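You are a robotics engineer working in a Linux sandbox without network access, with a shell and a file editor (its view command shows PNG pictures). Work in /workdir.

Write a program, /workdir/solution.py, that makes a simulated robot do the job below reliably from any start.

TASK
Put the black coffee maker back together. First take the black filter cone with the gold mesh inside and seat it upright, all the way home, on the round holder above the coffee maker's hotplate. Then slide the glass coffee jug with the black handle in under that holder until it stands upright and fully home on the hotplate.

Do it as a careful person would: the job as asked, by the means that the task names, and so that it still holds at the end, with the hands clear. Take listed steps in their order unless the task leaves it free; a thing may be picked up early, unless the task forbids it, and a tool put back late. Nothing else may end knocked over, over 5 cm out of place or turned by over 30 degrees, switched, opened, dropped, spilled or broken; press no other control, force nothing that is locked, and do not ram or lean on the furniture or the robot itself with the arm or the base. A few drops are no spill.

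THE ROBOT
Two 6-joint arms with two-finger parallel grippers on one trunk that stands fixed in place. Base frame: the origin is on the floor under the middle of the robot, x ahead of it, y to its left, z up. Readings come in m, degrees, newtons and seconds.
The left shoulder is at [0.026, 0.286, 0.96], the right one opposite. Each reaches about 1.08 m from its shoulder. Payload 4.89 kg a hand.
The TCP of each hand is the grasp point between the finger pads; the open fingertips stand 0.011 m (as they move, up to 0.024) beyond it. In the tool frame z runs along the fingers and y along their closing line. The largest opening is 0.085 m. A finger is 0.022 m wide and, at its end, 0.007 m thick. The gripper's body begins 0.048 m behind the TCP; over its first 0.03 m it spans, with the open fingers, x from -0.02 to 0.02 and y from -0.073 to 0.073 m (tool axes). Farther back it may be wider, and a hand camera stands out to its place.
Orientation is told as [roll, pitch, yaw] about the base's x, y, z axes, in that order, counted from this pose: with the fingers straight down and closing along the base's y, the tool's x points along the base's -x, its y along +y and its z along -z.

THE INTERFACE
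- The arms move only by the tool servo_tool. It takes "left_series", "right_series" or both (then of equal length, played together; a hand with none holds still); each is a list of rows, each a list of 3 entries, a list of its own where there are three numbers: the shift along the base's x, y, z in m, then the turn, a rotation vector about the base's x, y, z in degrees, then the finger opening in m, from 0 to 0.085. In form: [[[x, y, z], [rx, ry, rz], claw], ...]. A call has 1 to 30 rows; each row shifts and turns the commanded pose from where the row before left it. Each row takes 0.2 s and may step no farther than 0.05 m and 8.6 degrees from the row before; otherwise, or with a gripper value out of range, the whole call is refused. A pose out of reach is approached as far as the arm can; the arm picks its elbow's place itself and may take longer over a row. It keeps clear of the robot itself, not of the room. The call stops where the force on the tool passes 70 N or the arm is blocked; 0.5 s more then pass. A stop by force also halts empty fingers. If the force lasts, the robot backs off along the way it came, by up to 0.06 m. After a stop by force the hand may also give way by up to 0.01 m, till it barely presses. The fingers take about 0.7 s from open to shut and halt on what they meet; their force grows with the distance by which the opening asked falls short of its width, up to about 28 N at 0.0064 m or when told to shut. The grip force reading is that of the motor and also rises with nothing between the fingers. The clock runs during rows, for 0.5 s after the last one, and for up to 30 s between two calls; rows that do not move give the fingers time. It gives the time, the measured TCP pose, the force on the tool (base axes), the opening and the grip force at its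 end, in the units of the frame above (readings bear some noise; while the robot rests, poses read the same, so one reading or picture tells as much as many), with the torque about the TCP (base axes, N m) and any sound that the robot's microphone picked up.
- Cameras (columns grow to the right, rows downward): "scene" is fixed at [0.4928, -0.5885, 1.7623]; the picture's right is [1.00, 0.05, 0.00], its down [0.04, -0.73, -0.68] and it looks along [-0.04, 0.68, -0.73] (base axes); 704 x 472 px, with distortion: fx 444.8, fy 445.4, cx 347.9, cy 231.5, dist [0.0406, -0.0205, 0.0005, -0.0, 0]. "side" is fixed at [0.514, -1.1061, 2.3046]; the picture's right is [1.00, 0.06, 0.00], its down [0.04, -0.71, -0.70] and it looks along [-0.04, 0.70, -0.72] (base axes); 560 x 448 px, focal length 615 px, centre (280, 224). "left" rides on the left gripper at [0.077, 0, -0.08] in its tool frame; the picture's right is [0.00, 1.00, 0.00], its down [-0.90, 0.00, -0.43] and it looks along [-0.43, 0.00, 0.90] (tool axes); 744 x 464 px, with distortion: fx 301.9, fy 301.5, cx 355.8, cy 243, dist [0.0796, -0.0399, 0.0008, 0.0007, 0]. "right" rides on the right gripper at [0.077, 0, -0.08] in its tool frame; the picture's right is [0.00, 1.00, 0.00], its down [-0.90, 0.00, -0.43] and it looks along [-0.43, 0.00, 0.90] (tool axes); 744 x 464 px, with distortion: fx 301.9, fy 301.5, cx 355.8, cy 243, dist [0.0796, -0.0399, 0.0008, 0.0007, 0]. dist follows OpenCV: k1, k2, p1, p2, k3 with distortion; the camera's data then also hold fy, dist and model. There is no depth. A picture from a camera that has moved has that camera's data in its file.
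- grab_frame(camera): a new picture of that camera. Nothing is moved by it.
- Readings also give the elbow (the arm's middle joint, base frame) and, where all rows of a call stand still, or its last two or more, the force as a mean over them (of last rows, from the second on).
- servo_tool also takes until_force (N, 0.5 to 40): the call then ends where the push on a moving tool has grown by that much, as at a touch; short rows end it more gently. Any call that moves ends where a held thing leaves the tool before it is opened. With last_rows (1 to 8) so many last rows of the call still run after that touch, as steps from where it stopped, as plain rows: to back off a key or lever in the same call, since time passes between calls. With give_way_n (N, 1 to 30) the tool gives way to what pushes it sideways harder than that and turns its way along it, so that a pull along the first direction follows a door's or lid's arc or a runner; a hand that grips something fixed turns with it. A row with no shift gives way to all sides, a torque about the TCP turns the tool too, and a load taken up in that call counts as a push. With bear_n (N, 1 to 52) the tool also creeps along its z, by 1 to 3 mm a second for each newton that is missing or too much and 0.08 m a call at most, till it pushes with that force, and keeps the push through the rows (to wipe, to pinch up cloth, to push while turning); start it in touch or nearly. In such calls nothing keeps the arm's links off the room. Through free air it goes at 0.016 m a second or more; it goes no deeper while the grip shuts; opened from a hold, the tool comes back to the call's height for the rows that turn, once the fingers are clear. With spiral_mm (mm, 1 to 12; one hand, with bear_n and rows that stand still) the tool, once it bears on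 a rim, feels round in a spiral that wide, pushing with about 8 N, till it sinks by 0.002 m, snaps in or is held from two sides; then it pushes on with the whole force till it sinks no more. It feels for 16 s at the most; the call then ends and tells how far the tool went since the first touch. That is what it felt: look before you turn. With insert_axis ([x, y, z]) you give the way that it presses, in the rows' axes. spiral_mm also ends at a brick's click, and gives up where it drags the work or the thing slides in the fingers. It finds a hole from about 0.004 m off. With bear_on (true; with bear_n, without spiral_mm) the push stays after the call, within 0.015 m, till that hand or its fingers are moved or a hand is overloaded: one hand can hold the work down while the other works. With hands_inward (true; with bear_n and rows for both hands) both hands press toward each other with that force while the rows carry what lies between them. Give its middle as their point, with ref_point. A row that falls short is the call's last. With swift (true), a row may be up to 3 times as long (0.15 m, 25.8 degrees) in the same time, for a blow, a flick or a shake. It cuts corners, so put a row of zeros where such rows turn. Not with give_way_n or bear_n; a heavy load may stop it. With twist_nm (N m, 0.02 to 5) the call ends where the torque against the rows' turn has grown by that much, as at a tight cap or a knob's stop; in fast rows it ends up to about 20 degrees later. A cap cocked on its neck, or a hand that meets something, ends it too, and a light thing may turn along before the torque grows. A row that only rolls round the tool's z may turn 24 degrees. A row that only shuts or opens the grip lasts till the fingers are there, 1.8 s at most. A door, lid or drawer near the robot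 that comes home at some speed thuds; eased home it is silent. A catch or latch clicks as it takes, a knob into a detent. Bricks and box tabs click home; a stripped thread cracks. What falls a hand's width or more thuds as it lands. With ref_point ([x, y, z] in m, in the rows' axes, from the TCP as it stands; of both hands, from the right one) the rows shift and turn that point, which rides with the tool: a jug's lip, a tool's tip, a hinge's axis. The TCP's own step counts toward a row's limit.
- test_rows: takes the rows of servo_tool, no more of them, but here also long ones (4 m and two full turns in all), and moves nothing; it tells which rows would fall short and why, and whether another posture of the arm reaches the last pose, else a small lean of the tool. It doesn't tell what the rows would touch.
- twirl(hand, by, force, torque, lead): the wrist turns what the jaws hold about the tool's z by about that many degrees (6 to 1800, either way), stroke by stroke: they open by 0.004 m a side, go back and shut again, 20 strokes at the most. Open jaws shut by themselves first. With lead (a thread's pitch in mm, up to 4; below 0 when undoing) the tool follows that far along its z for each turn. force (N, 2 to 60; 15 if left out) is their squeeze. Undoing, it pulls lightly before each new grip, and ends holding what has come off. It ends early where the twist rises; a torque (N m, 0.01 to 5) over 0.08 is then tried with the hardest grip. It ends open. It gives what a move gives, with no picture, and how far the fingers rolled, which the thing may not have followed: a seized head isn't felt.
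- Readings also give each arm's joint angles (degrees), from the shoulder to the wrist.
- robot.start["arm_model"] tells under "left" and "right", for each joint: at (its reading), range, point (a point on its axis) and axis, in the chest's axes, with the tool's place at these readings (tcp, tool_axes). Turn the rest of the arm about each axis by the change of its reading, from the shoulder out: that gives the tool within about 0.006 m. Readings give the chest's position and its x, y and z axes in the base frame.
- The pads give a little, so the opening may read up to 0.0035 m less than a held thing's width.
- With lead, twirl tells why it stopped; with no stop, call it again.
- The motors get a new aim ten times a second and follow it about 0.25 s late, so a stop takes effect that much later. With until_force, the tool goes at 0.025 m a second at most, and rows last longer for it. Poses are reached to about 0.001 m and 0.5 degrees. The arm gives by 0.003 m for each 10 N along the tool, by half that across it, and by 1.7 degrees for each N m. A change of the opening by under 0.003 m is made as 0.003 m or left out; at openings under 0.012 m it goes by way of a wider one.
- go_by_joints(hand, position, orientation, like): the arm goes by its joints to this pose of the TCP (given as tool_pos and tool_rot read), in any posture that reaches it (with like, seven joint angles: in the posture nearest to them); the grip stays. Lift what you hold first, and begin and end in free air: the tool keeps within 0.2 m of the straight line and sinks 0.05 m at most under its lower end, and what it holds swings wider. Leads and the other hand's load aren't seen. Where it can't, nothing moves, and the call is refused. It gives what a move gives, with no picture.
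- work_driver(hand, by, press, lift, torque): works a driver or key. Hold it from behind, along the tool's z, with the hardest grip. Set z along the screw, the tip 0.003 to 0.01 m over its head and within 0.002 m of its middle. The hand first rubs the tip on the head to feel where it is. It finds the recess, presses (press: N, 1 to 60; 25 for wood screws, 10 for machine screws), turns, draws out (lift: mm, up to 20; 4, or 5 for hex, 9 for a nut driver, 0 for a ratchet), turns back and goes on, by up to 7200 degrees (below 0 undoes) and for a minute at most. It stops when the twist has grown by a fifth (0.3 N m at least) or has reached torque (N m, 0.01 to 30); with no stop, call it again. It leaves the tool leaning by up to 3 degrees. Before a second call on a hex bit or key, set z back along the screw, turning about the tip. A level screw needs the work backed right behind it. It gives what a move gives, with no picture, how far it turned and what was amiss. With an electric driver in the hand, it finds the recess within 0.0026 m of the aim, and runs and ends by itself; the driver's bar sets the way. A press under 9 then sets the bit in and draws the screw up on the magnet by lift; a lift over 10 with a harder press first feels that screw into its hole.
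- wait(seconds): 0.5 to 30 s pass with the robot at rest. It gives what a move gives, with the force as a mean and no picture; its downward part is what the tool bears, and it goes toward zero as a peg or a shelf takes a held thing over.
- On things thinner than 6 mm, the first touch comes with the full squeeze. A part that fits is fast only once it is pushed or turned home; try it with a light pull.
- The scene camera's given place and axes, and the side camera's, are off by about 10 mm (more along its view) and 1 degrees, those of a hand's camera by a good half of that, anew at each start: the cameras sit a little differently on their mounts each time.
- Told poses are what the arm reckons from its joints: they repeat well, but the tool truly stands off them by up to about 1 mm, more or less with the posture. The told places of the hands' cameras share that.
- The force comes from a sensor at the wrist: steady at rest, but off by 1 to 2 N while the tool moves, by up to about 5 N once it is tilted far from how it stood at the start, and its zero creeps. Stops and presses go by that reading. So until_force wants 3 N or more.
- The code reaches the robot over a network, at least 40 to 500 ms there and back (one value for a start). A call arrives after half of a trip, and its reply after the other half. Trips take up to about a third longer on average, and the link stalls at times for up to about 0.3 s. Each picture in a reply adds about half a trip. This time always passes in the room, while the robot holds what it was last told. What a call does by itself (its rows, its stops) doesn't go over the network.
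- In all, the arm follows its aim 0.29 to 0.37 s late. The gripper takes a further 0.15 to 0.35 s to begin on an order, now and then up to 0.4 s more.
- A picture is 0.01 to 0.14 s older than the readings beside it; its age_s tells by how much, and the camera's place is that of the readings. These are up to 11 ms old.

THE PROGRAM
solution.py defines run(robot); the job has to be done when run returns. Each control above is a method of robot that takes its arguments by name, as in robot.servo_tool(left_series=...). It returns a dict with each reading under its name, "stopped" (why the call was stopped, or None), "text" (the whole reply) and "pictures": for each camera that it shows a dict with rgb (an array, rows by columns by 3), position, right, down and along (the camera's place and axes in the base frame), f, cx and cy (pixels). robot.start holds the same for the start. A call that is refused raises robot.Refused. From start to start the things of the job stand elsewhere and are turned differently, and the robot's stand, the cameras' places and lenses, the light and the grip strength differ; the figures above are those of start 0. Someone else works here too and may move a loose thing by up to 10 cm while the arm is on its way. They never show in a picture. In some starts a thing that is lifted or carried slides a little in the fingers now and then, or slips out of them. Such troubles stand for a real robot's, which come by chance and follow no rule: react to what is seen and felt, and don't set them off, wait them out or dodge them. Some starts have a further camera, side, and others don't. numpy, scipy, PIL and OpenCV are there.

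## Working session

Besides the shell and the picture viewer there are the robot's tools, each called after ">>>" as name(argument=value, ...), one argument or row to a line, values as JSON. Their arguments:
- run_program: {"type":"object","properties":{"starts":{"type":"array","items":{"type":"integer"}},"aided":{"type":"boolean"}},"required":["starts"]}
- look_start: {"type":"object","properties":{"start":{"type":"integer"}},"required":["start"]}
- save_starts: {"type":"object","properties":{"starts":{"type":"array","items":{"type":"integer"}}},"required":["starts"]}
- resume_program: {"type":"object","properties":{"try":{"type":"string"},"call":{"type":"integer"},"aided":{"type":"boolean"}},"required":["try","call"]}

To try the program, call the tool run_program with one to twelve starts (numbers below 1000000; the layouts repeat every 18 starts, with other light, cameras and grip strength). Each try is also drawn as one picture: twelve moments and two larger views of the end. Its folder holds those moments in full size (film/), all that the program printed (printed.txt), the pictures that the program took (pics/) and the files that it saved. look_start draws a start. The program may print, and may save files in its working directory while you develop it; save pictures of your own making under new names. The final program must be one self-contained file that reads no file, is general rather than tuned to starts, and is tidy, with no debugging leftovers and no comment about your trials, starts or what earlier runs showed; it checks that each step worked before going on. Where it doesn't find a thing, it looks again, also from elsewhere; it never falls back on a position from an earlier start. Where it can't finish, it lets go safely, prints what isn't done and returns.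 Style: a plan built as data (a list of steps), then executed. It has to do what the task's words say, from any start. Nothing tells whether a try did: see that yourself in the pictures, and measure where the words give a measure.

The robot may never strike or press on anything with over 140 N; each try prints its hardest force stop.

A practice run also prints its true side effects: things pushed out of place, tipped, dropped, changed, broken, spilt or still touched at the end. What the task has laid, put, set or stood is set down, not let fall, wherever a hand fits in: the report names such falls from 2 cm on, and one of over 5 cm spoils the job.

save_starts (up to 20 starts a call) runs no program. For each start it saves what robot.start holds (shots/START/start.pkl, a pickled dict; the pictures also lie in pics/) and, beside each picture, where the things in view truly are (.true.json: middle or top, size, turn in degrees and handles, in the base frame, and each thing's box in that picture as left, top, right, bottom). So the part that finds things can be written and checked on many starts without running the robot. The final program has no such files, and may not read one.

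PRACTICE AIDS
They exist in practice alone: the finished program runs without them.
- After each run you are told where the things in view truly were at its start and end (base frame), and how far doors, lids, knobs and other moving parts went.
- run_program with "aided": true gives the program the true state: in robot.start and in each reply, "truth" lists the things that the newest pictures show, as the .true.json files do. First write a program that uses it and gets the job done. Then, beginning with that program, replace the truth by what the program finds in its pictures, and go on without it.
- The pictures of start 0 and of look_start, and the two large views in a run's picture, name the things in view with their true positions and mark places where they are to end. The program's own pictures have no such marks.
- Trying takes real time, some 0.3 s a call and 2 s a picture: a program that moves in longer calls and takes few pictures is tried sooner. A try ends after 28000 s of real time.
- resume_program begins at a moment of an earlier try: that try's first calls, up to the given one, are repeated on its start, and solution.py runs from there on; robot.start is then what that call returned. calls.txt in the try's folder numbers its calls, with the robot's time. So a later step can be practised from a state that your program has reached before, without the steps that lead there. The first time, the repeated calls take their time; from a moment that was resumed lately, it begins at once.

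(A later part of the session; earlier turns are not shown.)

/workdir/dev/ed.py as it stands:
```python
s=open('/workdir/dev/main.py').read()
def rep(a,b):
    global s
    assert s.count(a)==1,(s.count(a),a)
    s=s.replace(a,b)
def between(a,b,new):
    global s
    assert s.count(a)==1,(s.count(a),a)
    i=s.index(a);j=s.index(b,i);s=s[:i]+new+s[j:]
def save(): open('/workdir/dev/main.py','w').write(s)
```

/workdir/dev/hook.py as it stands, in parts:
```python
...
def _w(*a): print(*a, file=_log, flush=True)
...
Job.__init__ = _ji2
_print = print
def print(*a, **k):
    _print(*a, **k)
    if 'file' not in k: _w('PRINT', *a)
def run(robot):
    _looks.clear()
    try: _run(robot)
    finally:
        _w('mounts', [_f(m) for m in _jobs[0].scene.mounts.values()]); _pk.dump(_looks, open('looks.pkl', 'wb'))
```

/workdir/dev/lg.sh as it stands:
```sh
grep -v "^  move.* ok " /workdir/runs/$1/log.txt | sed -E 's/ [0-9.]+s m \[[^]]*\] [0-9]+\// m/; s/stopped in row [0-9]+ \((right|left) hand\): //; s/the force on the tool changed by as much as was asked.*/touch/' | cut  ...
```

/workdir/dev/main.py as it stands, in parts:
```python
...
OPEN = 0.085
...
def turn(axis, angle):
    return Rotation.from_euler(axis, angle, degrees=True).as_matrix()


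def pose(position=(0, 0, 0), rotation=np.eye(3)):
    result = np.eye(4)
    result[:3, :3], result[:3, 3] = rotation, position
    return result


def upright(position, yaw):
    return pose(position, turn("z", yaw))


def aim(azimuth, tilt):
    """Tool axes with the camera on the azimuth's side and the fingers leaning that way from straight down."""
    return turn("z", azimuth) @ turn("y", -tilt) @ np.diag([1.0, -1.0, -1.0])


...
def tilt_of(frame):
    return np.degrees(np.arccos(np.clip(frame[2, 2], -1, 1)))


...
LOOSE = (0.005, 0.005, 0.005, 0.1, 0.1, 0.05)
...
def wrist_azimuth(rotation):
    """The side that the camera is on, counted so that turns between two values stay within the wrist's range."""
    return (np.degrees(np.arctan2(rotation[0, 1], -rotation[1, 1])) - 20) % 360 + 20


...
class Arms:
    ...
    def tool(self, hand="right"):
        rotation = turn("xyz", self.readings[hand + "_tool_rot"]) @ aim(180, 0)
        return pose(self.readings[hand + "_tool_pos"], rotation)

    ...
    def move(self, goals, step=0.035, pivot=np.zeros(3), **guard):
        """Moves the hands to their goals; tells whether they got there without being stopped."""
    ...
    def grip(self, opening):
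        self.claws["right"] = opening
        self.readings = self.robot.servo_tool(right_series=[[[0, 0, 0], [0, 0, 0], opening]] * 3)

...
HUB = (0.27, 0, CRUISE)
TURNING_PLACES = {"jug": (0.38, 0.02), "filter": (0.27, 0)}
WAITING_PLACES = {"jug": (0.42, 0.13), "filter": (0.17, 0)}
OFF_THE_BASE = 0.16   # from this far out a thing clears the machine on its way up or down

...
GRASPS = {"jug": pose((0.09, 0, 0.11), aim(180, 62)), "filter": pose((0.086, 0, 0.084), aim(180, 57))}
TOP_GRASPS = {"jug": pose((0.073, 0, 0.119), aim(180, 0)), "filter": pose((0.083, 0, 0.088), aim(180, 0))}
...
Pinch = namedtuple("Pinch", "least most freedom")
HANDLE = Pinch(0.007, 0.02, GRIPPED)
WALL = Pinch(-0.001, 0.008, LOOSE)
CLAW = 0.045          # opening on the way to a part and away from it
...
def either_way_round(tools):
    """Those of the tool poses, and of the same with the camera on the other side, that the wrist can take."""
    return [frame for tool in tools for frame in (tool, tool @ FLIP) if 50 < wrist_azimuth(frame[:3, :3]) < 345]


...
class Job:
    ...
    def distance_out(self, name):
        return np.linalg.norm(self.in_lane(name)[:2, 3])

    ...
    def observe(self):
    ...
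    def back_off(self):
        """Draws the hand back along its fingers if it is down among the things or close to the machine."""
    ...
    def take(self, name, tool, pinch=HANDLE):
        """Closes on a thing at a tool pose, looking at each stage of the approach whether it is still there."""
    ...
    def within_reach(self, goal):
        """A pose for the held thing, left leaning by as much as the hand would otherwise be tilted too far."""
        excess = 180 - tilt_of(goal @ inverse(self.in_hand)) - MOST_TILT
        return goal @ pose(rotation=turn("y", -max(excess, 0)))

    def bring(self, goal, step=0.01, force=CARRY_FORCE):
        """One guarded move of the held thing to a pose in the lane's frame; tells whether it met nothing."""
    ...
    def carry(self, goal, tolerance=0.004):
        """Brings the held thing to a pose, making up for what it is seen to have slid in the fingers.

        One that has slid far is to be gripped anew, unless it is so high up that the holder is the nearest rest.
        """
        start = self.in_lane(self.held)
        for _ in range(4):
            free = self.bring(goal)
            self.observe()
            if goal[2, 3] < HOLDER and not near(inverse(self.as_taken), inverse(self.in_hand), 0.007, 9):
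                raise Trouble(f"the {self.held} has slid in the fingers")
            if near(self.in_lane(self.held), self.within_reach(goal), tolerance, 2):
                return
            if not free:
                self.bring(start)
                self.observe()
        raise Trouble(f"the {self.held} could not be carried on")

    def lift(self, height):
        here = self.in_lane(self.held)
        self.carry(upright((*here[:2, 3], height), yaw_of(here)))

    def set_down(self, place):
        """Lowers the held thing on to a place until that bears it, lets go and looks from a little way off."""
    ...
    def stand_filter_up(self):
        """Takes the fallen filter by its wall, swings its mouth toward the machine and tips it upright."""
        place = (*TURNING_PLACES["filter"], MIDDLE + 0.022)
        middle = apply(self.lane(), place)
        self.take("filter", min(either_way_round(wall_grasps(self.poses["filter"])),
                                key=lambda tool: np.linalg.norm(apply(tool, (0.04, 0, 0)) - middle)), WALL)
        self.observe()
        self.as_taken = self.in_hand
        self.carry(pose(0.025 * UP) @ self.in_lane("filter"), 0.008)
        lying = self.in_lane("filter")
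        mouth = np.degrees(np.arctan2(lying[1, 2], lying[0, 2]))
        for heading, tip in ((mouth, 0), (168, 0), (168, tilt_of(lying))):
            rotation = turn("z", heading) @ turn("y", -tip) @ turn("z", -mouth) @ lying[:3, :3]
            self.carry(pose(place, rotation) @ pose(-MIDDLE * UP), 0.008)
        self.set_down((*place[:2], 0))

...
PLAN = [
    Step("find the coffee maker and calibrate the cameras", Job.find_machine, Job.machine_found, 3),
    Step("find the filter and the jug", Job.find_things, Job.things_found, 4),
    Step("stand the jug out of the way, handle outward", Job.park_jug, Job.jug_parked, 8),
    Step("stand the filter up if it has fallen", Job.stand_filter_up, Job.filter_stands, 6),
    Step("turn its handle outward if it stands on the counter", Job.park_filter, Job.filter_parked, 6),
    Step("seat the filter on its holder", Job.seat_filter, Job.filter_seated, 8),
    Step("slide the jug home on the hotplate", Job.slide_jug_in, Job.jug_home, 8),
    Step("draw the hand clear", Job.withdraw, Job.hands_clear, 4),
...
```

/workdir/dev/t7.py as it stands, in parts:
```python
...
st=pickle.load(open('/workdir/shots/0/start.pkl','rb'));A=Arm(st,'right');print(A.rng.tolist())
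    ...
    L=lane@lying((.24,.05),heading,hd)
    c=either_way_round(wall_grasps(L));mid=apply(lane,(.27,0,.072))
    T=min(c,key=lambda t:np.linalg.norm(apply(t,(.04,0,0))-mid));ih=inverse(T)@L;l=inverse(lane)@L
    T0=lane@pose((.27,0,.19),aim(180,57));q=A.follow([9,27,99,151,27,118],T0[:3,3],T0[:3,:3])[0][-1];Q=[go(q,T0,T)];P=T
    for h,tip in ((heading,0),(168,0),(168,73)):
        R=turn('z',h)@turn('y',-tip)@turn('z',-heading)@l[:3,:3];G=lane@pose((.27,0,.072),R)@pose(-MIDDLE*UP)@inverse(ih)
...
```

View /workdir/dev/m1.png

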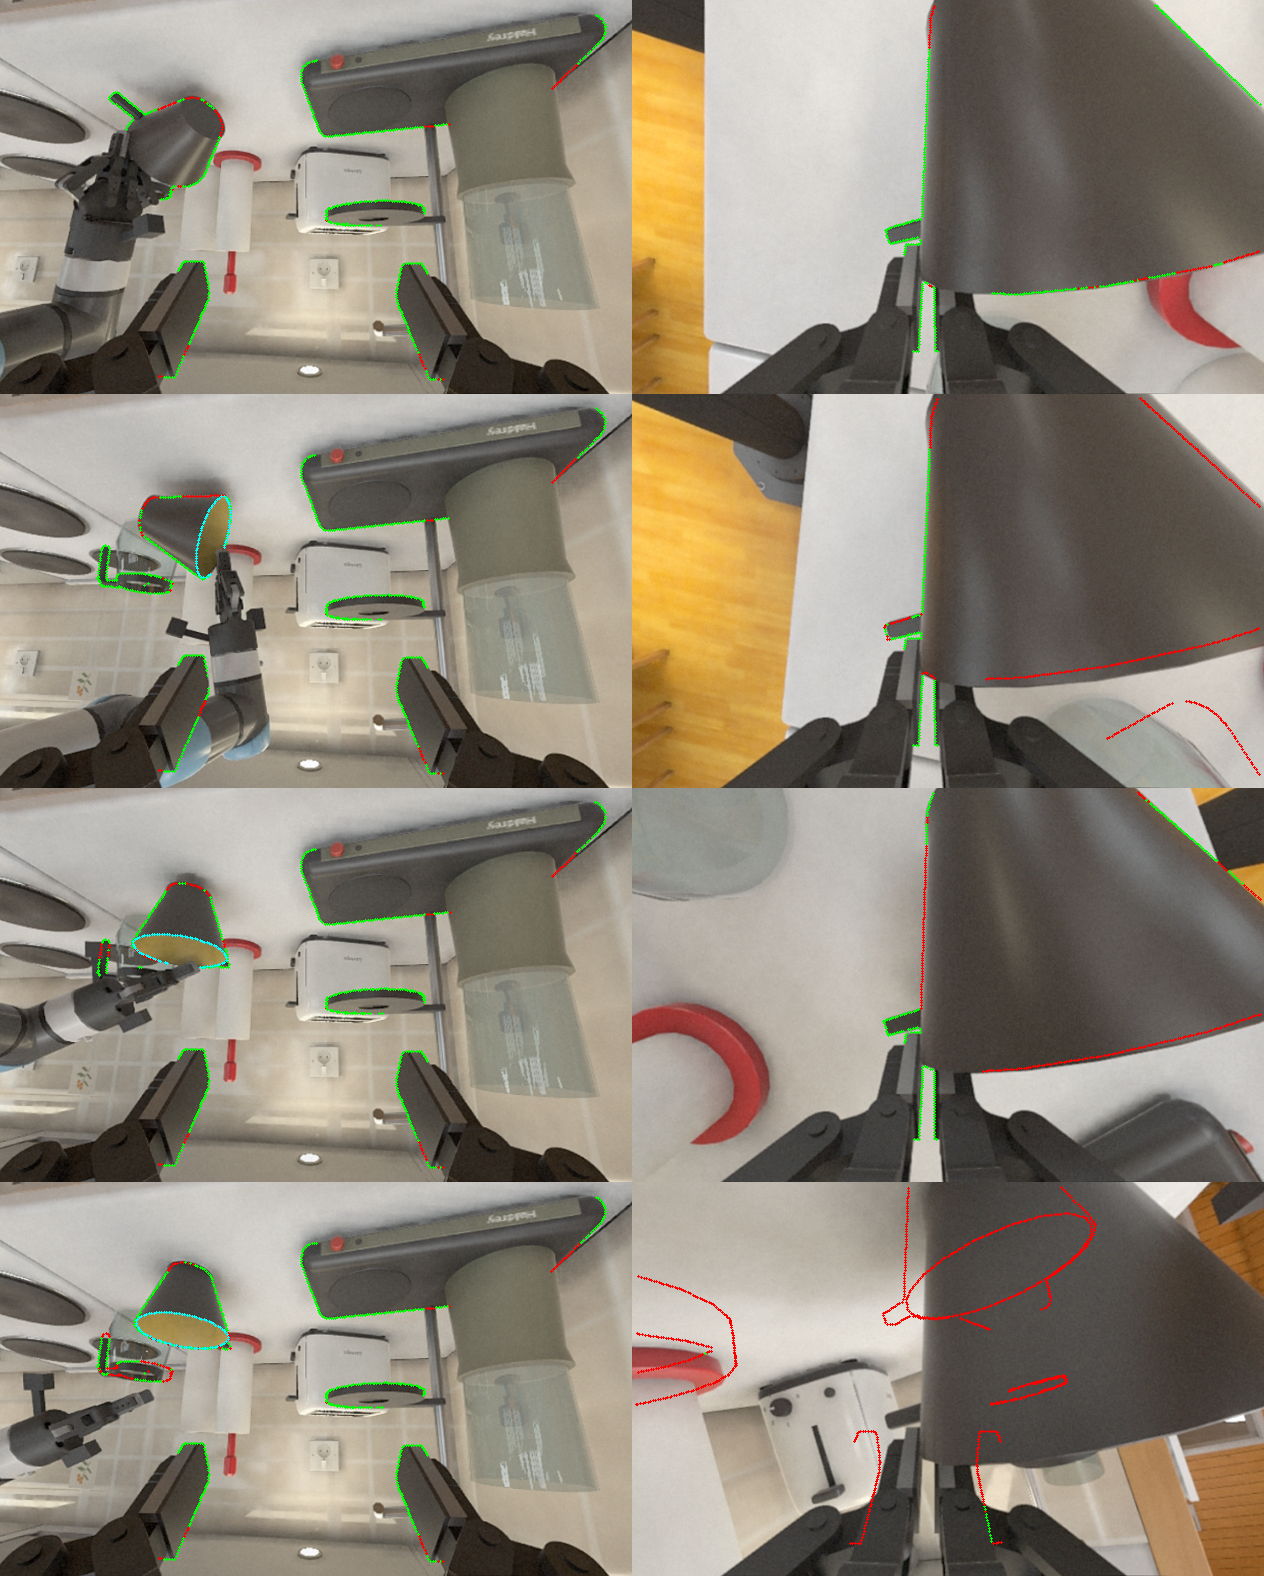

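```bash
cd /workdir/dev && cat > e2.py <<'EOF'
from ed import *
rep('''WALL = Pinch(-0.001, 0.008, LOOSE)''','''WALL = Pinch(0.003, 0.011, LOOSE)''')
rep('''"filter": (0.27, 0)}''','''"filter": (0.27, -0.025)}''')
rep('''((mouth, 0), (168, 0), (168, tilt_of(lying)))''','''((mouth, 0), (RIGHTING_HEADING, 0), (RIGHTING_HEADING, tilt_of(lying)))''')
rep('''OFF_THE_BASE = 0.16 ''','''RIGHTING_HEADING = 160  # a lying filter's mouth is swung this way, so that the tipping hand misses the jug
OFF_THE_BASE = 0.16 ''')
rep('''self.within_reach(goal), tolerance, 2):''','''self.within_reach(goal), tolerance, max(2, 500 * tolerance)):''')
rep('''Job.jug_parked, 8)''','''Job.jug_parked, 12)''')
rep('''Job.filter_seated, 8)''','''Job.filter_seated, 12)''')
rep('''Job.jug_home, 8)''','''Job.jug_home, 12)''')
rep('''Job.filter_stands, 6)''','''Job.filter_stands, 12)''')
rep('''Job.filter_parked, 6)''','''Job.filter_parked, 12)''')
rep('''Job.things_found, 4)''','''Job.things_found, 8)''')
save()
EOF
python e2.py; sed -i 's/(168,0),(168,73)/(160,0),(160,73)/; s/(\.27,0,\.072)/(.27,-.025,.072)/g' t7.py; python t7.py | grep " 60 " 
cat > drop.py <<'EOF'


# ---- deliberate falls, for practice
_drops = [0]
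def _drop(s):
    rng = np.random.default_rng(int(abs(s.arms.robot.start['right_tool_pos'][1]) * 1e4) + 1000 * _drops[0] + SEED); _drops[0] += 1
    if s.distance_out('filter') < 0.1:
        s.take('filter', s.poses['filter'] @ GRASPS['filter']); s.lift(.056); s.carry(pose((.17, 0, .056))); s.set_down((.17, 0, 0))
    s.take('filter', either_way_round([s.poses['filter'] @ TOP_GRASPS['filter']])[0]); s.lift(.03)
    p = (rng.uniform(.19, .27), rng.uniform(0, .05), .03); yaw = rng.uniform(-100, 35); head = rng.choice([-1, 1]) * rng.uniform(20, 110) + yaw + 180
    s.bring(upright(p, yaw), .02)
    s.bring(pose(p, turn('z', head) @ turn('y', 42) @ turn('z', yaw - head)), .02, 15)
    _w('DROP', np.round(p, 3), round(yaw), round(head))
    s.held = None; s.arms.grip(OPEN); s.poses.pop('filter'); s.back_off(); s.observe()
_seat = Job.seat_filter
PLAN[:] = [st._replace(attempts=20, act=(lambda s: _drop(s) if _drops[0] < DROPS else _seat(s)) if st.act is _seat else st.act) for st in PLAN]
EOF
cd .. && (cat dev/main.py dev/hook.py; echo "SEED, DROPS = 0, 4"; cat dev/drop.py) > solution.py && python -c "import solution"; rm -f log.txt
```

```text
(0.548, 0.12) 45 60 4 [0.319 0.038 0.073] tilt 11 az 111 -> 62 237 [ 96.  29. -49.] [151.  98.  79.]
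(0.548, 0.12) 135 60 3 [0.161 0.038 0.073] tilt 11 az 243 -> 62 257 [ 68.  32. -82.] [162.  97.  71.]
(0.548, 0.12) 225 60 4 [ 0.252 -0.029  0.073] tilt 11 az 333 -> 62 257 [  57.   32. -131.] [162. 109.  64.]
(0.548, 0.12) 315 60 3 [ 0.228 -0.029  0.073] tilt 11 az 201 -> 62 57 [86. 29. -1.] [151. 101. 154.]
(0.648, 0.22) 45 60 4 [0.319 0.038 0.073] tilt 11 az 111 -> 62 237 [ 86.  36. -31.] [170.  97.  99.]
(0.648, 0.22) 135 60 3 [0.161 0.038 0.073] tilt 11 az 243 -> 62 257 [ 52.  35. -65.] [185.  97.  89.]
(0.648, 0.22) 225 60 4 [ 0.252 -0.029  0.073] tilt 11 az 333 -> 62 257 [  42.   36. -126.] [185. 108.  81.]
(0.648, 0.22) 315 60 3 [ 0.228 -0.029  0.073] tilt 11 az 201 -> 62 57 [84. 36.  5.] [170. 101. 159.]
```

>>> run_program(
  starts=[1,2,3],
)

```text
start 1: the program ran to its end; ended at 246 s after 155 calls; force stops 0; side effects: none; picture: runs/016_start1/film.png
truly, at the start (base frame, m): permanent mesh coffee filter middle [0.598, 0.152, 0.988], turned -90.0 degrees; coffee maker filter seat top [0.598, 0.17, 1.098], turned -84.0 degrees; coffee jug middle [0.605, -0.039, 0.962], turned 89.0 degrees; coffee maker water tank middle [0.581, 0.33, 1.133], turned -84.0 degrees; microwave timer dial middle [0.683, -0.153, 1.529], turned to 0.0 degrees (shut 0.0, open 300.0); coffee maker switch middle [0.518, 0.127, 0.921], slid to -0.0 (shut 0.0, open 0.003); coffee maker middle [0.59, 0.245, 1.077], turned -84.0 degrees; hood light button middle [0.616, -0.39, 1.476], slid to -0.0 (shut 0.0, open 0.003)
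truly, at the end (base frame, m): permanent mesh coffee filter middle [0.678, 0.003, 0.962], turned -106.0 degrees; coffee maker filter seat top [0.598, 0.17, 1.098], turned -84.0 degrees; coffee jug middle [0.701, -0.28, 0.962], turned -93.0 degrees; coffee maker hotplate top [0.598, 0.17, 0.94], turned -84.0 degrees; toaster cancel button middle [0.818, 0.036, 0.936], slid to -0.0 (shut 0.0, open 0.002); kitchen roll middle [0.85, -0.125, 1.021], turned -90.0 degrees; coffee maker switch middle [0.518, 0.127, 0.921], slid to -0.0 (shut 0.0, open 0.003); toaster lever middle [0.874, 0.103, 1.023], slid to -0.0 (shut 0.0, open 0.072); kitchen roll holder middle [0.85, -0.125, 1.062], turned -90.0 degrees; toaster browning dial middle [0.873, 0.012, 0.936], turned to 100.0 degrees (shut 0.0, open 250.0); toaster middle [0.884, 0.131, 0.99], turned -20.0 degrees; coffee maker middle [0.59, 0.245, 1.077], turned -84.0 degrees; coffee maker water tank middle [0.581, 0.33, 1.133], turned -84.0 degrees; cutlery drawer middle [0.656, -0.16, 0.777], slid to 0.0 (shut 0.0, open 0.408); kitchen roll middle [0.92, -0.24, 1.012], turned -90.0 degrees; socket switch middle [1.028, 0.08, 1.207], turned to -7.0 degrees (shut -7.0, open 7.0)
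truly, parts that move: microwave timer dial turns from 0 (shut) to 300 (open) degrees: 0 at the start, 0 to 0 on the way, 0 at the end; coffee maker switch slides from 0 (shut) to 3 (open) mm: -0 at the start, -0 to -0 on the way, -0 at the end; hood light button slides from 0 (shut) to 3 (open) mm: -0 at the start, -0 to -0 on the way, -0 at the end; toaster cancel button slides from 0 (shut) to 2 (open) mm: -0 at the start, -0 to -0 on the way, -0 at the end; toaster lever slides from 0 (shut) to 72 (open) mm: -0 at the start, -0 to -0 on the way, -0 at the end; toaster browning dial turns from 0 (shut) to 250 (open) degrees: 100 at the start, 100 to 100 on the way, 100 at the end; cutlery drawer slides from 0 (shut) to 408 (open) mm: 0 at the start, 0 to 0 on the way, 0 at the end; socket switch turns from -7 (shut) to 7 (open) degrees: -7 at the start, -7 to -7 on the way, -7 at the end
Trouble: an arm did not get where it was sent
Trouble: an arm did not get where it was sent
Trouble: an arm did not get where it was sent
Trouble: an arm did not get where it was sent
Trouble: an arm did not get where it was sent
Trouble: an arm did not get where it was sent
Trouble: an arm did not get where it was sent
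Trouble: an arm did not get where it was sent
Trouble: an arm did not get where it was sent
Trouble: an arm did not get where it was sent
Trouble: an arm did not get where it was sent
Trouble: an arm did not get where it was sent
Trouble: an arm did not get where it was sent
Trouble: an arm did not get where it was sent
Trouble: an arm did not get where it was sent
Trouble: an arm did not get where it was sent
Trouble: an arm did not get where it was sent
Trouble: an arm did not get where it was sent
Trouble: an arm did not get where it was sent
Trouble: an arm did not get where it was sent
Trouble: an arm did not get where it was sent
Trouble: an arm did not get where it was sent
Trouble: an arm did not get where it was sent
Trouble: an arm did not get where it was sent
Trouble: an arm did not get where it was sent
Trouble: an arm did not get where it was sent
Trouble: an arm did not get where it was sent
Trouble: an arm did not get where it was sent
Trouble: an arm did not get where it was sent
Trouble: an arm did not get where it was sent
Trouble: an arm did not get where it was sent
Trouble: an arm did not get where it was sent
Trouble: an arm did not get where it was sent
Trouble: an arm did not get where it was sent
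Trouble: an arm did not get where it was sent
Trouble: an arm did not get where it was sent
Trouble: an arm did not get where it was sent
Trouble: an arm did not get where it was sent
Trouble: an arm did not get where it was sent
Trouble: an arm did not get where it was sent
Trouble: an arm did not get where it was sent
Trouble: an arm did not get where it was sent
Not done: find the filter and the jug; stand the jug out of the way, handle outward; stand the filter up if it has fallen; turn its handle outward if it stands on the counter; seat the filter on its holder; slide the jug home on the hotplate; draw the hand clear

start 2: the program ran to its end; ended at 909 s after 501 calls; force stops 0; side effects: none; picture: runs/016_start2/film.png
truly, at the start (base frame, m): permanent mesh coffee filter middle [0.548, 0.202, 0.988], turned -90.0 degrees; coffee maker filter seat top [0.548, 0.22, 1.098], turned -84.0 degrees; coffee jug middle [0.632, -0.094, 0.962], turned 99.0 degrees; coffee maker hotplate top [0.548, 0.22, 0.94], turned -84.0 degrees; coffee maker water tank middle [0.531, 0.38, 1.133], turned -84.0 degrees; microwave timer dial middle [0.633, -0.103, 1.529], turned to 0.0 degrees (shut 0.0, open 300.0); hood light button middle [0.566, -0.34, 1.476], slid to -0.0 (shut 0.0, open 0.003); microwave door middle [0.661, 0.131, 1.576], turned to 0.0 degrees (shut 0.0, open 100.0); coffee maker middle [0.54, 0.295, 1.077], turned -84.0 degrees
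truly, at the end (base frame, m): permanent mesh coffee filter middle [0.546, 0.202, 1.146], turned -93.0 degrees; coffee maker filter seat top [0.548, 0.22, 1.098], turned -84.0 degrees; coffee jug middle [0.547, 0.197, 1.002], turned -93.0 degrees; coffee maker hotplate top [0.548, 0.22, 0.94], turned -84.0 degrees; coffee maker switch middle [0.468, 0.177, 0.921], slid to -0.0 (shut 0.0, open 0.003); kitchen roll middle [0.8, -0.075, 1.021], turned -90.0 degrees; coffee maker water tank middle [0.531, 0.38, 1.133], turned -84.0 degrees; kitchen roll holder middle [0.8, -0.075, 1.062], turned -90.0 degrees; toaster cancel button middle [0.768, 0.086, 0.936], slid to -0.0 (shut 0.0, open 0.002); coffee maker middle [0.54, 0.295, 1.077], turned -84.0 degrees; toaster lever middle [0.824, 0.153, 1.023], slid to -0.0 (shut 0.0, open 0.072); microwave timer dial middle [0.633, -0.103, 1.529], turned to 0.0 degrees (shut 0.0, open 300.0); toaster browning dial middle [0.823, 0.062, 0.936], turned to 100.0 degrees (shut 0.0, open 250.0); kitchen roll middle [0.87, -0.19, 1.012], turned -90.0 degrees; cutlery drawer middle [0.606, -0.11, 0.777], slid to 0.0 (shut 0.0, open 0.408); toaster middle [0.834, 0.181, 0.99], turned -20.0 degrees
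truly, parts that move: microwave timer dial turns from 0 (shut) to 300 (open) degrees: 0 at the start, 0 to 0 on the way, 0 at the end; hood light button slides from 0 (shut) to 3 (open) mm: -0 at the start, -0 to -0 on the way, -0 at the end; microwave door turns from 0 (shut) to 100 (open) degrees: 0 at the start, 0 to 0 on the way, 0 at the end; coffee maker switch slides from 0 (shut) to 3 (open) mm: -0 at the start, -0 to -0 on the way, -0 at the end; toaster cancel button slides from 0 (shut) to 2 (open) mm: -0 at the start, -0 to -0 on the way, -0 at the end; toaster lever slides from 0 (shut) to 72 (open) mm: -0 at the start, -0 to -0 on the way, -0 at the end; toaster browning dial turns from 0 (shut) to 250 (open) degrees: 100 at the start, 100 to 100 on the way, 100 at the end; cutlery drawer slides from 0 (shut) to 408 (open) mm: 0 at the start, 0 to 0 on the way, 0 at the end
Done: the filter is seated on its holder and the jug stands home on the hotplate.

start 3: the program ran to its end; ended at 256 s after 155 calls; force stops 0; side effects: none; picture: runs/016_start3/film.png
truly, at the start (base frame, m): permanent mesh coffee filter middle [0.598, 0.152, 0.988], turned -90.0 degrees; coffee maker filter seat top [0.598, 0.17, 1.098], turned -84.0 degrees; coffee jug middle [0.631, -0.167, 0.962], turned 94.0 degrees; coffee maker hotplate top [0.598, 0.17, 0.94], turned -84.0 degrees; coffee maker water tank middle [0.581, 0.329, 1.133], turned -84.0 degrees; coffee maker middle [0.59, 0.245, 1.077], turned -84.0 degrees; coffee maker switch middle [0.518, 0.127, 0.921], slid to -0.0 (shut 0.0, open 0.003); microwave timer dial middle [0.683, -0.154, 1.529], turned to 0.0 degrees (shut 0.0, open 300.0); hood light button middle [0.616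, -0.39, 1.476], slid to -0.0 (shut 0.0, open 0.003); microwave door middle [0.711, 0.081, 1.576], turned to 0.0 degrees (shut 0.0, open 100.0); coffee maker plug middle [0.76, 0.438, 1.1], turned 0.0 degrees
truly, at the end (base frame, m): permanent mesh coffee filter middle [0.69, -0.086, 0.937], turned -57.0 degrees; coffee maker filter seat top [0.598, 0.17, 1.098], turned -84.0 degrees; coffee jug middle [0.703, -0.279, 0.962], turned -93.0 degrees; coffee maker hotplate top [0.598, 0.17, 0.94], turned -84.0 degrees; toaster cancel button middle [0.818, 0.036, 0.936], slid to -0.0 (shut 0.0, open 0.002); kitchen roll middle [0.85, -0.125, 1.021], turned -90.0 degrees; coffee maker switch middle [0.518, 0.127, 0.921], slid to -0.0 (shut 0.0, open 0.003); kitchen roll holder middle [0.85, -0.125, 1.062], turned -90.0 degrees; toaster lever middle [0.874, 0.103, 1.023], slid to -0.0 (shut 0.0, open 0.072); toaster browning dial middle [0.873, 0.012, 0.936], turned to 100.0 degrees (shut 0.0, open 250.0); toaster middle [0.884, 0.131, 0.99], turned -20.0 degrees; coffee maker middle [0.59, 0.245, 1.077], turned -84.0 degrees; coffee maker water tank middle [0.581, 0.329, 1.133], turned -84.0 degrees; cutlery drawer middle [0.656, -0.16, 0.777], slid to 0.0 (shut 0.0, open 0.408); kitchen roll middle [0.92, -0.24, 1.012], turned -90.0 degrees; socket switch middle [1.028, 0.08, 1.207], turned to -7.0 degrees (shut -7.0, open 7.0)
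truly, parts that move: coffee maker switch slides from 0 (shut) to 3 (open) mm: -0 at the start, -0 to -0 on the way, -0 at the end; microwave timer dial turns from 0 (shut) to 300 (open) degrees: 0 at the start, 0 to 0 on the way, 0 at the end; hood light button slides from 0 (shut) to 3 (open) mm: -0 at the start, -0 to -0 on the way, -0 at the end; microwave door turns from 0 (shut) to 100 (open) degrees: 0 at the start, 0 to 0 on the way, 0 at the end; toaster cancel button slides from 0 (shut) to 2 (open) mm: -0 at the start, -0 to -0 on the way, -0 at the end; toaster lever slides from 0 (shut) to 72 (open) mm: -0 at the start, -0 to -0 on the way, -0 at the end; toaster browning dial turns from 0 (shut) to 250 (open) degrees: 100 at the start, 100 to 100 on the way, 100 at the end; cutlery drawer slides from 0 (shut) to 408 (open) mm: 0 at the start, 0 to 0 on the way, 0 at the end
Trouble: an arm did not get where it was sent
Trouble: an arm did not get where it was sent
Trouble: an arm did not get where it was sent
Trouble: an arm did not get where it was sent
Trouble: an arm did not get where it was sent
Trouble: an arm did not get where it was sent
Trouble: an arm did not get where it was sent
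Trouble: an arm did not get where it was sent
Trouble: an arm did not get where it was sent
Trouble: an arm did not get where it was sent
Trouble: an arm did not get where it was sent
Trouble: an arm did not get where it was sent
Trouble: an arm did not get where it was sent
Trouble: an arm did not get where it was sent
Trouble: an arm did not get where it was sent
Trouble: an arm did not get where it was sent
Trouble: an arm did not get where it was sent
Trouble: an arm did not get where it was sent
Trouble: an arm did not get where it was sent
Trouble: an arm did not get where it was sent
Trouble: an arm did not get where it was sent
Trouble: an arm did not get where it was sent
Trouble: an arm did not get where it was sent
Trouble: an arm did not get where it was sent
Trouble: an arm did not get where it was sent
Trouble: an arm did not get where it was sent
Trouble: an arm did not get where it was sent
Trouble: an arm did not get where it was sent
Trouble: an arm did not get where it was sent
Trouble: an arm did not get where it was sent
Trouble: an arm did not get where it was sent
Trouble: an arm did not get where it was sent
Trouble: an arm did not get where it was sent
Trouble: an arm did not get where it was sent
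Trouble: an arm did not get where it was sent
Trouble: an arm did not get where it was sent
Trouble: an arm did not get where it was sent
Trouble: an arm did not get where it was sent
Trouble: an arm did not get where it was sent
Trouble: an arm did not get where it was sent
Trouble: an arm did not get where it was sent
Trouble: an arm did not get where it was sent
Not done: find the filter and the jug; stand the jug out of the way, handle outward; stand the filter up if it has fallen; turn its handle outward if it stands on the counter; seat the filter on its holder; slide the jug home on the hotplate; draw the hand clear
```

```bash
cd /workdir; for r in 016_start1 016_start3; do echo == $r; grep -A14 DROP runs/$r/log.txt | sed -E 's/ [0-9.]+s m \[[^]]*\] [0-9]+\// m/' | cut -c1-230 | head -16; done; echo; sh dev/lg.sh 016_start2 150 | sed -E 's/ m \[[^]]*\] [0-9]+\/[0-9.]+//; s/ m[0-9.]+//' | grep -A3 DROP
```

```text
== 016_start1
DROP [0.203 0.048 0.03 ] 10 162
  move 177.6 NOT [0.6696, -0.0477, 1.0458] [-21.6, -35.1, -76.5] F [1.7, 1.0, -1.3] 0.0851 [29, 66, 0, 2, 34, 115, 120] 
PRINT Trouble: an arm did not get where it was sent
  move 180.5 NOT [0.6693, -0.0466, 1.0472] [-21.5, -35.0, -76.1] F [2.1, 0.2, -1.3] 0.0452 [29, 66, 0, 2, 34, 115, 119] 
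PRINT Trouble: an arm did not get where it was sent
  move 181.5 NOT [0.6686, -0.0459, 1.0493] [-21.4, -35.0, -76.1] F [2.3, 0.4, -2.1] 0.0452 [29, 66, 0, 1, 34, 115, 119] 
PRINT Trouble: an arm did not get where it was sent
  move 183.9 NOT [0.6684, -0.0449, 1.0505] [-20.8, -34.9, -76.5] F [0.7, -0.1, -1.5] 0.0452 [29, 64, 0, 4, 36, 115, 120] 
PRINT Trouble: an arm did not get where it was sent
  move 184.9 NOT [0.6682, -0.045, 1.0521] [-20.8, -34.9, -76.4] F [0.8, 1.1, -1.5] 0.0452 [29, 65, 0, 2, 35, 115, 119] 
PRINT Trouble: an arm did not get where it was sent
  move 187.2 NOT [0.6668, -0.0437, 1.054] [-20.6, -34.9, -76.4] F [1.2, 0.4, -1.6] 0.0452 [29, 65, 0, 1, 34, 115, 120] 
PRINT Trouble: an arm did not get where it was sent
  move 188.1 NOT [0.6668, -0.0427, 1.0555] [-20.3, -34.8, -76.5] F [1.6, 0.8, -1.2] 0.0452 [29, 65, 0, 1, 34, 115, 119] 
PRINT Trouble: an arm did not get where it was sent
== 016_start3
DROP [0.226 0.011 0.03 ] 8 155
  move 181.0 NOT [0.6473, -0.0559, 1.0625] [-25.2, -34.2, -77.5] F [-2.3, -0.2, 0.0] 0.0851 [28, 64, 0, 3, 31, 112, 121] 
PRINT Trouble: an arm did not get where it was sent
  move 184.1 NOT [0.6473, -0.0552, 1.0625] [-25.1, -34.2, -77.5] F [-1.9, 0.3, -0.2] 0.0452 [28, 64, 0, 2, 30, 112, 121] 
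PRINT Trouble: an arm did not get where it was sent
  move 185.2 NOT [0.6472, -0.0553, 1.0626] [-25.1, -34.2, -77.5] F [-1.9, 0.4, 0.0] 0.0452 [28, 64, 0, 2, 30, 112, 121] 
PRINT Trouble: an arm did not get where it was sent
  move 187.7 NOT [0.6468, -0.0545, 1.0628] [-25.0, -34.2, -77.5] F [-1.7, 0.8, 0.8] 0.0452 [28, 65, 0, 1, 30, 112, 121] 
PRINT Trouble: an arm did not get where it was sent
  move 188.8 NOT [0.647, -0.0538, 1.063] [-24.9, -34.2, -77.5] F [-1.8, 0.2, 0.5] 0.0452 [28, 65, 0, 1, 30, 112, 121] 
PRINT Trouble: an arm did not get where it was sent
  move 191.3 NOT [0.6468, -0.0533, 1.0635] [-24.8, -34.1, -77.6] F [-1.8, 0.3, 0.6] 0.0452 [28, 65, 0, 1, 30, 112, 121] 
PRINT Trouble: an arm did not get where it was sent
  move 192.4 NOT [0.6468, -0.0521, 1.0636] [-24.6, -34.1, -77.6] F [-1.6, 0.8, 0.7] 0.0452 [28, 65, 0, 1, 30, 112, 121] 
PRINT Trouble: an arm did not get where it was sent

DROP [0.234 0.011 0.03 ] -53 100
look 24 - j [420.1 128.0 0.0 | 0.0 -0.0 -0.5] 294/0.90
look 25 - j [418.8 129.1 0.0 | 0.0 -0.0 -0.3] 180/0.94
look 26 - f [225.7 24.8 33.6 | -67.9 -42.5 -68.0] 469/0.72 j [419.0 128.6 0.0 | 0.0 -0.0 -0.3] 113/0.94
--
DROP [0.25  0.044 0.03 ] -10 221
look 49 - j [418.8 130.5 -0.0 | 0.0 -0.0 -0.3] 216/0.86
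look 50 - j [419.4 129.8 -0.0 | 0.0 -0.0 -0.4] 177/0.94
look 51 - f [238.0 35.0 32.9 | 66.7 -32.1 15.2] 685/0.82 j [419.4 130.3 -0.0 | 0.0 -0.0 -0.4] 113/0.93
--
DROP [0.252 0.045 0.03 ] -1 246
look 74 - j [418.9 130.8 -0.0 | 0.0 -0.0 -0.5] 278/0.85
look 75 - j [419.2 130.0 -0.0 | 0.0 -0.0 -0.6] 179/0.93
look 76 - f [263.6 52.8 33.4 | 63.4 36.7 -0.7] 504/0.81 j [418.1 130.7 -0.0 | 0.0 -0.0 -0.5] 206/0.76
--
DROP [0.243 0.041 0.03 ] -58 220
look 99 - f [249.2 36.3 -0.0 | -0.0 -0.0 -58.1] 608/0.91 j [419.2 129.7 -0.0 | 0.0 -0.0 -0.5] 266/0.84
look 100 - f [249.2 36.8 -0.0 | -0.0 -0.0 -58.0] 434/0.81 j [418.3 130.3 -0.0 | 0.0 -0.0 -0.6] 298/0.89
look 101 - f [249.3 36.3 -0.0 | 0.0 -0.0 -58.0] 310/0.75 j [418.3 129.8 -0.0 | 0.0 -0.0 -0.6] 83/0.75
```

```bash
cd /workdir && python - <<'EOF'
s=open('dev/drop.py').read()
s=s.replace("s.poses.pop('filter'); s.back_off(); s.observe()","s.poses.pop('filter'); t = s.arms.tool(); s.arms.move({'right': pose((*t[:2, 3], 1.09), aim(wrist_azimuth(t[:3, :3]), 0))}); s.observe()")
open('dev/drop.py','w').write(s)
s=open('dev/hook.py').read()
s=s.replace("""    _print(*a, **k)
""","""    if 'file' not in k: _np[0] += 1
    if 'file' in k or _np[0] < 9 or not str(a[0]).startswith('Tr'): _print(*a, **k)
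""").replace("_print = print","_print = print; _np = [0]").replace("    _looks.clear()","    _looks.clear(); _np[0] = 0")
open('dev/hook.py','w').write(s)
EOF
(cat dev/main.py dev/hook.py; echo "SEED, DROPS = 0, 4"; cat dev/drop.py) > solution.py && python -c "import solution"; rm -f log.txt
cat > dev/dr.sh <<'EOF'
for d in "$@"; do echo "== $d"; sh /workdir/dev/lg.sh $d 250 | sed -E 's/ m \[[^]]*\] [0-9]+\/[0-9.]+//; s/ m[0-9.]+//; s/; the commanded.*//' | awk '/DROP/{print;w=1;next} w&&/ f \[/{print;w=0;next} /PRINT/{print} /NOT/&&!/touch$/{print}' | cut -c1-150 | head -${N:-24}; done
EOF
```

```text
(no output)
```

>>> run_program(
  starts=[1,3,4],
)

```text
start 1: the program ran to its end; ended at 310 s after 186 calls; force stops 0; side effects: none; picture: runs/017_start1/film.png
truly, at the start (base frame, m): permanent mesh coffee filter middle [0.598, 0.152, 0.988], turned -90.0 degrees; coffee maker filter seat top [0.598, 0.17, 1.098], turned -84.0 degrees; coffee jug middle [0.605, -0.039, 0.962], turned 89.0 degrees; coffee maker water tank middle [0.581, 0.33, 1.133], turned -84.0 degrees; microwave timer dial middle [0.683, -0.153, 1.529], turned to 0.0 degrees (shut 0.0, open 300.0); coffee maker switch middle [0.518, 0.127, 0.921], slid to -0.0 (shut 0.0, open 0.003); coffee maker middle [0.59, 0.245, 1.077], turned -84.0 degrees; hood light button middle [0.616, -0.39, 1.476], slid to -0.0 (shut 0.0, open 0.003)
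truly, at the end (base frame, m): permanent mesh coffee filter middle [0.658, -0.003, 0.962], turned -95.0 degrees; coffee maker filter seat top [0.598, 0.17, 1.098], turned -84.0 degrees; coffee jug middle [0.698, -0.281, 0.962], turned -93.0 degrees; coffee maker hotplate top [0.598, 0.17, 0.94], turned -84.0 degrees; toaster lever middle [0.874, 0.103, 1.023], slid to -0.0 (shut 0.0, open 0.072); toaster cancel button middle [0.818, 0.036, 0.936], slid to -0.0 (shut 0.0, open 0.002); coffee maker switch middle [0.518, 0.127, 0.921], slid to -0.0 (shut 0.0, open 0.003); toaster middle [0.884, 0.131, 0.99], turned -20.0 degrees; coffee maker middle [0.59, 0.245, 1.077], turned -84.0 degrees; coffee maker water tank middle [0.581, 0.33, 1.133], turned -84.0 degrees; toaster browning dial middle [0.873, 0.012, 0.936], turned to 100.0 degrees (shut 0.0, open 250.0); kitchen roll middle [0.85, -0.125, 1.021], turned -90.0 degrees; kitchen roll holder middle [0.85, -0.125, 1.062], turned -90.0 degrees; coffee maker plug middle [0.76, 0.438, 1.1], turned 0.0 degrees; coffee maker cord middle [0.742, 0.412, 0.954]; cutlery drawer middle [0.656, -0.16, 0.777], slid to 0.0 (shut 0.0, open 0.408)
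truly, parts that move: microwave timer dial turns from 0 (shut) to 300 (open) degrees: 0 at the start, 0 to 0 on the way, 0 at the end; coffee maker switch slides from 0 (shut) to 3 (open) mm: -0 at the start, -0 to -0 on the way, -0 at the end; hood light button slides from 0 (shut) to 3 (open) mm: -0 at the start, -0 to -0 on the way, -0 at the end; toaster cancel button slides from 0 (shut) to 2 (open) mm: -0 at the start, -0 to -0 on the way, -0 at the end; toaster lever slides from 0 (shut) to 72 (open) mm: -0 at the start, -0 to -0 on the way, -0 at the end; toaster browning dial turns from 0 (shut) to 250 (open) degrees: 100 at the start, 100 to 100 on the way, 100 at the end; cutlery drawer slides from 0 (shut) to 408 (open) mm: 0 at the start, 0 to 0 on the way, 0 at the end; socket switch turns from -7 (shut) to 7 (open) degrees: -7 at the start, -7 to -7 on the way, -7 at the end
Trouble: an arm did not get where it was sent
Trouble: an arm did not get where it was sent
Trouble: an arm did not get where it was sent
Trouble: an arm did not get where it was sent
Trouble: an arm did not get where it was sent
Trouble: an arm did not get where it was sent
Trouble: an arm did not get where it was sent
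Trouble: an arm did not get where it was sent
Not done: stand the filter up if it has fallen; turn its handle outward if it stands on the counter; seat the filter on its holder; slide the jug home on the hotplate; draw the hand clear

start 3: the program ran to its end; ended at 321 s after 182 calls; force stops 0; side effects: none; picture: runs/017_start3/film.png
truly, at the start (base frame, m): permanent mesh coffee filter middle [0.598, 0.152, 0.988], turned -90.0 degrees; coffee maker filter seat top [0.598, 0.17, 1.098], turned -84.0 degrees; coffee jug middle [0.631, -0.167, 0.962], turned 94.0 degrees; coffee maker hotplate top [0.598, 0.17, 0.94], turned -84.0 degrees; coffee maker water tank middle [0.581, 0.329, 1.133], turned -84.0 degrees; coffee maker middle [0.59, 0.245, 1.077], turned -84.0 degrees; coffee maker switch middle [0.518, 0.127, 0.921], slid to -0.0 (shut 0.0, open 0.003); microwave timer dial middle [0.683, -0.154, 1.529], turned to 0.0 degrees (shut 0.0, open 300.0); hood light button middle [0.616, -0.39, 1.476], slid to -0.0 (shut 0.0, open 0.003); microwave door middle [0.711, 0.081, 1.576], turned to 0.0 degrees (shut 0.0, open 100.0); coffee maker plug middle [0.76, 0.438, 1.1], turned 0.0 degrees
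truly, at the end (base frame, m): permanent mesh coffee filter middle [0.626, -0.018, 0.962], turned -92.0 degrees; coffee maker filter seat top [0.6, 0.175, 1.098], turned -83.0 degrees; coffee jug middle [0.702, -0.279, 0.962], turned -93.0 degrees; coffee maker hotplate top [0.6, 0.175, 0.94], turned -83.0 degrees; coffee maker switch middle [0.521, 0.13, 0.921], slid to -0.0 (shut 0.0, open 0.003); coffee maker middle [0.591, 0.249, 1.077], turned -83.0 degrees; toaster cancel button middle [0.818, 0.036, 0.936], slid to -0.0 (shut 0.0, open 0.002); toaster lever middle [0.874, 0.103, 1.023], slid to -0.0 (shut 0.0, open 0.072); coffee maker water tank middle [0.582, 0.334, 1.133], turned -83.0 degrees; toaster middle [0.884, 0.131, 0.99], turned -20.0 degrees; toaster browning dial middle [0.873, 0.012, 0.936], turned to 100.0 degrees (shut 0.0, open 250.0); kitchen roll middle [0.85, -0.125, 1.021], turned -90.0 degrees; kitchen roll holder middle [0.85, -0.125, 1.062], turned -90.0 degrees; coffee maker plug middle [0.76, 0.438, 1.1], turned 0.0 degrees; coffee maker cord middle [0.742, 0.414, 0.954]; cutlery drawer middle [0.656, -0.16, 0.777], slid to 0.0 (shut 0.0, open 0.408)
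truly, parts that move: coffee maker switch slides from 0 (shut) to 3 (open) mm: -0 at the start, -0 to -0 on the way, -0 at the end; microwave timer dial turns from 0 (shut) to 300 (open) degrees: 0 at the start, 0 to 0 on the way, 0 at the end; hood light button slides from 0 (shut) to 3 (open) mm: -0 at the start, -0 to -0 on the way, -0 at the end; microwave door turns from 0 (shut) to 100 (open) degrees: 0 at the start, 0 to 0 on the way, 0 at the end; toaster cancel button slides from 0 (shut) to 2 (open) mm: -0 at the start, -0 to -0 on the way, -0 at the end; toaster lever slides from 0 (shut) to 72 (open) mm: -0 at the start, -0 to -0 on the way, -0 at the end; toaster browning dial turns from 0 (shut) to 250 (open) degrees: 100 at the start, 100 to 100 on the way, 100 at the end; cutlery drawer slides from 0 (shut) to 408 (open) mm: 0 at the start, 0 to 0 on the way, 0 at the end
Trouble: the hand met something on its way to the filter
Trouble: an arm did not get where it was sent
Trouble: an arm did not get where it was sent
Trouble: an arm did not get where it was sent
Trouble: an arm did not get where it was sent
Trouble: an arm did not get where it was sent
Trouble: an arm did not get where it was sent
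Trouble: an arm did not get where it was sent
Not done: stand the filter up if it has fallen; turn its handle outward if it stands on the counter; seat the filter on its holder; slide the jug home on the hotplate; draw the hand clear

start 4: the program ran to its end; ended at 866 s after 468 calls; force stops 0; side effects: none; picture: runs/017_start4/film.png
truly, at the start (base frame, m): permanent mesh coffee filter middle [0.648, 0.102, 0.988], turned -90.0 degrees; coffee maker filter seat top [0.648, 0.12, 1.098], turned -84.0 degrees; coffee jug middle [0.656, -0.102, 0.962], turned -75.0 degrees; coffee maker water tank middle [0.631, 0.28, 1.133], turned -84.0 degrees; microwave timer dial middle [0.733, -0.203, 1.529], turned to 0.0 degrees (shut 0.0, open 300.0)
truly, at the end (base frame, m): permanent mesh coffee filter middle [0.723, -0.101, 0.961], turned 139.0 degrees; coffee maker filter seat top [0.648, 0.12, 1.098], turned -84.0 degrees; coffee jug middle [0.752, -0.329, 0.962], turned -93.0 degrees; coffee maker hotplate top [0.648, 0.12, 0.94], turned -84.0 degrees; kitchen roll middle [0.9, -0.175, 1.021], turned -90.0 degrees; kitchen roll holder middle [0.9, -0.175, 1.062], turned -90.0 degrees; toaster cancel button middle [0.868, -0.014, 0.936], slid to -0.0 (shut 0.0, open 0.002); toaster browning dial middle [0.923, -0.038, 0.936], turned to 100.0 degrees (shut 0.0, open 250.0); kitchen roll middle [0.97, -0.29, 1.012], turned -90.0 degrees; toaster lever middle [0.924, 0.053, 1.023], slid to -0.0 (shut 0.0, open 0.072); toaster middle [0.934, 0.081, 0.99], turned -20.0 degrees; coffee maker switch middle [0.568, 0.077, 0.921], slid to -0.0 (shut 0.0, open 0.003); coffee maker water tank middle [0.631, 0.28, 1.133], turned -84.0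 degrees; cutlery drawer middle [0.706, -0.21, 0.777], slid to 0.0 (shut 0.0, open 0.408); socket switch middle [1.078, 0.03, 1.207], turned to -7.0 degrees (shut -7.0, open 7.0); coffee maker middle [0.64, 0.195, 1.077], turned -84.0 degrees
truly, parts that move: microwave timer dial turns from 0 (shut) to 300 (open) degrees: 0 at the start, 0 to 0 on the way, 0 at the end; coffee maker switch slides from 0 (shut) to 3 (open) mm: -0 at the start, -0 to -0 on the way, -0 at the end; hood light button slides from 0 (shut) to 3 (open) mm: -0 at the start, -0 to -0 on the way, -0 at the end; toaster cancel button slides from 0 (shut) to 2 (open) mm: -0 at the start, -0 to -0 on the way, -0 at the end; toaster lever slides from 0 (shut) to 72 (open) mm: -0 at the start, -0 to -0 on the way, -0 at the end; toaster browning dial turns from 0 (shut) to 250 (open) degrees: 100 at the start, 100 to 100 on the way, 100 at the end; cutlery drawer slides from 0 (shut) to 408 (open) mm: 0 at the start, 0 to 0 on the way, 0 at the end; utensil drawer slides from 0 (shut) to 408 (open) mm: 0 at the start, 0 to 0 on the way, 0 at the end
Trouble: the jug is no longer where it was seen
Trouble: an arm did not get where it was sent
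Trouble: an arm did not get where it was sent
Trouble: an arm did not get where it was sent
Trouble: an arm did not get where it was sent
Trouble: an arm did not get where it was sent
Trouble: an arm did not get where it was sent
Trouble: an arm did not get where it was sent
Not done: stand the filter up if it has fallen; turn its handle outward if it stands on the counter; seat the filter on its holder; slide the jug home on the hotplate; draw the hand clear
```

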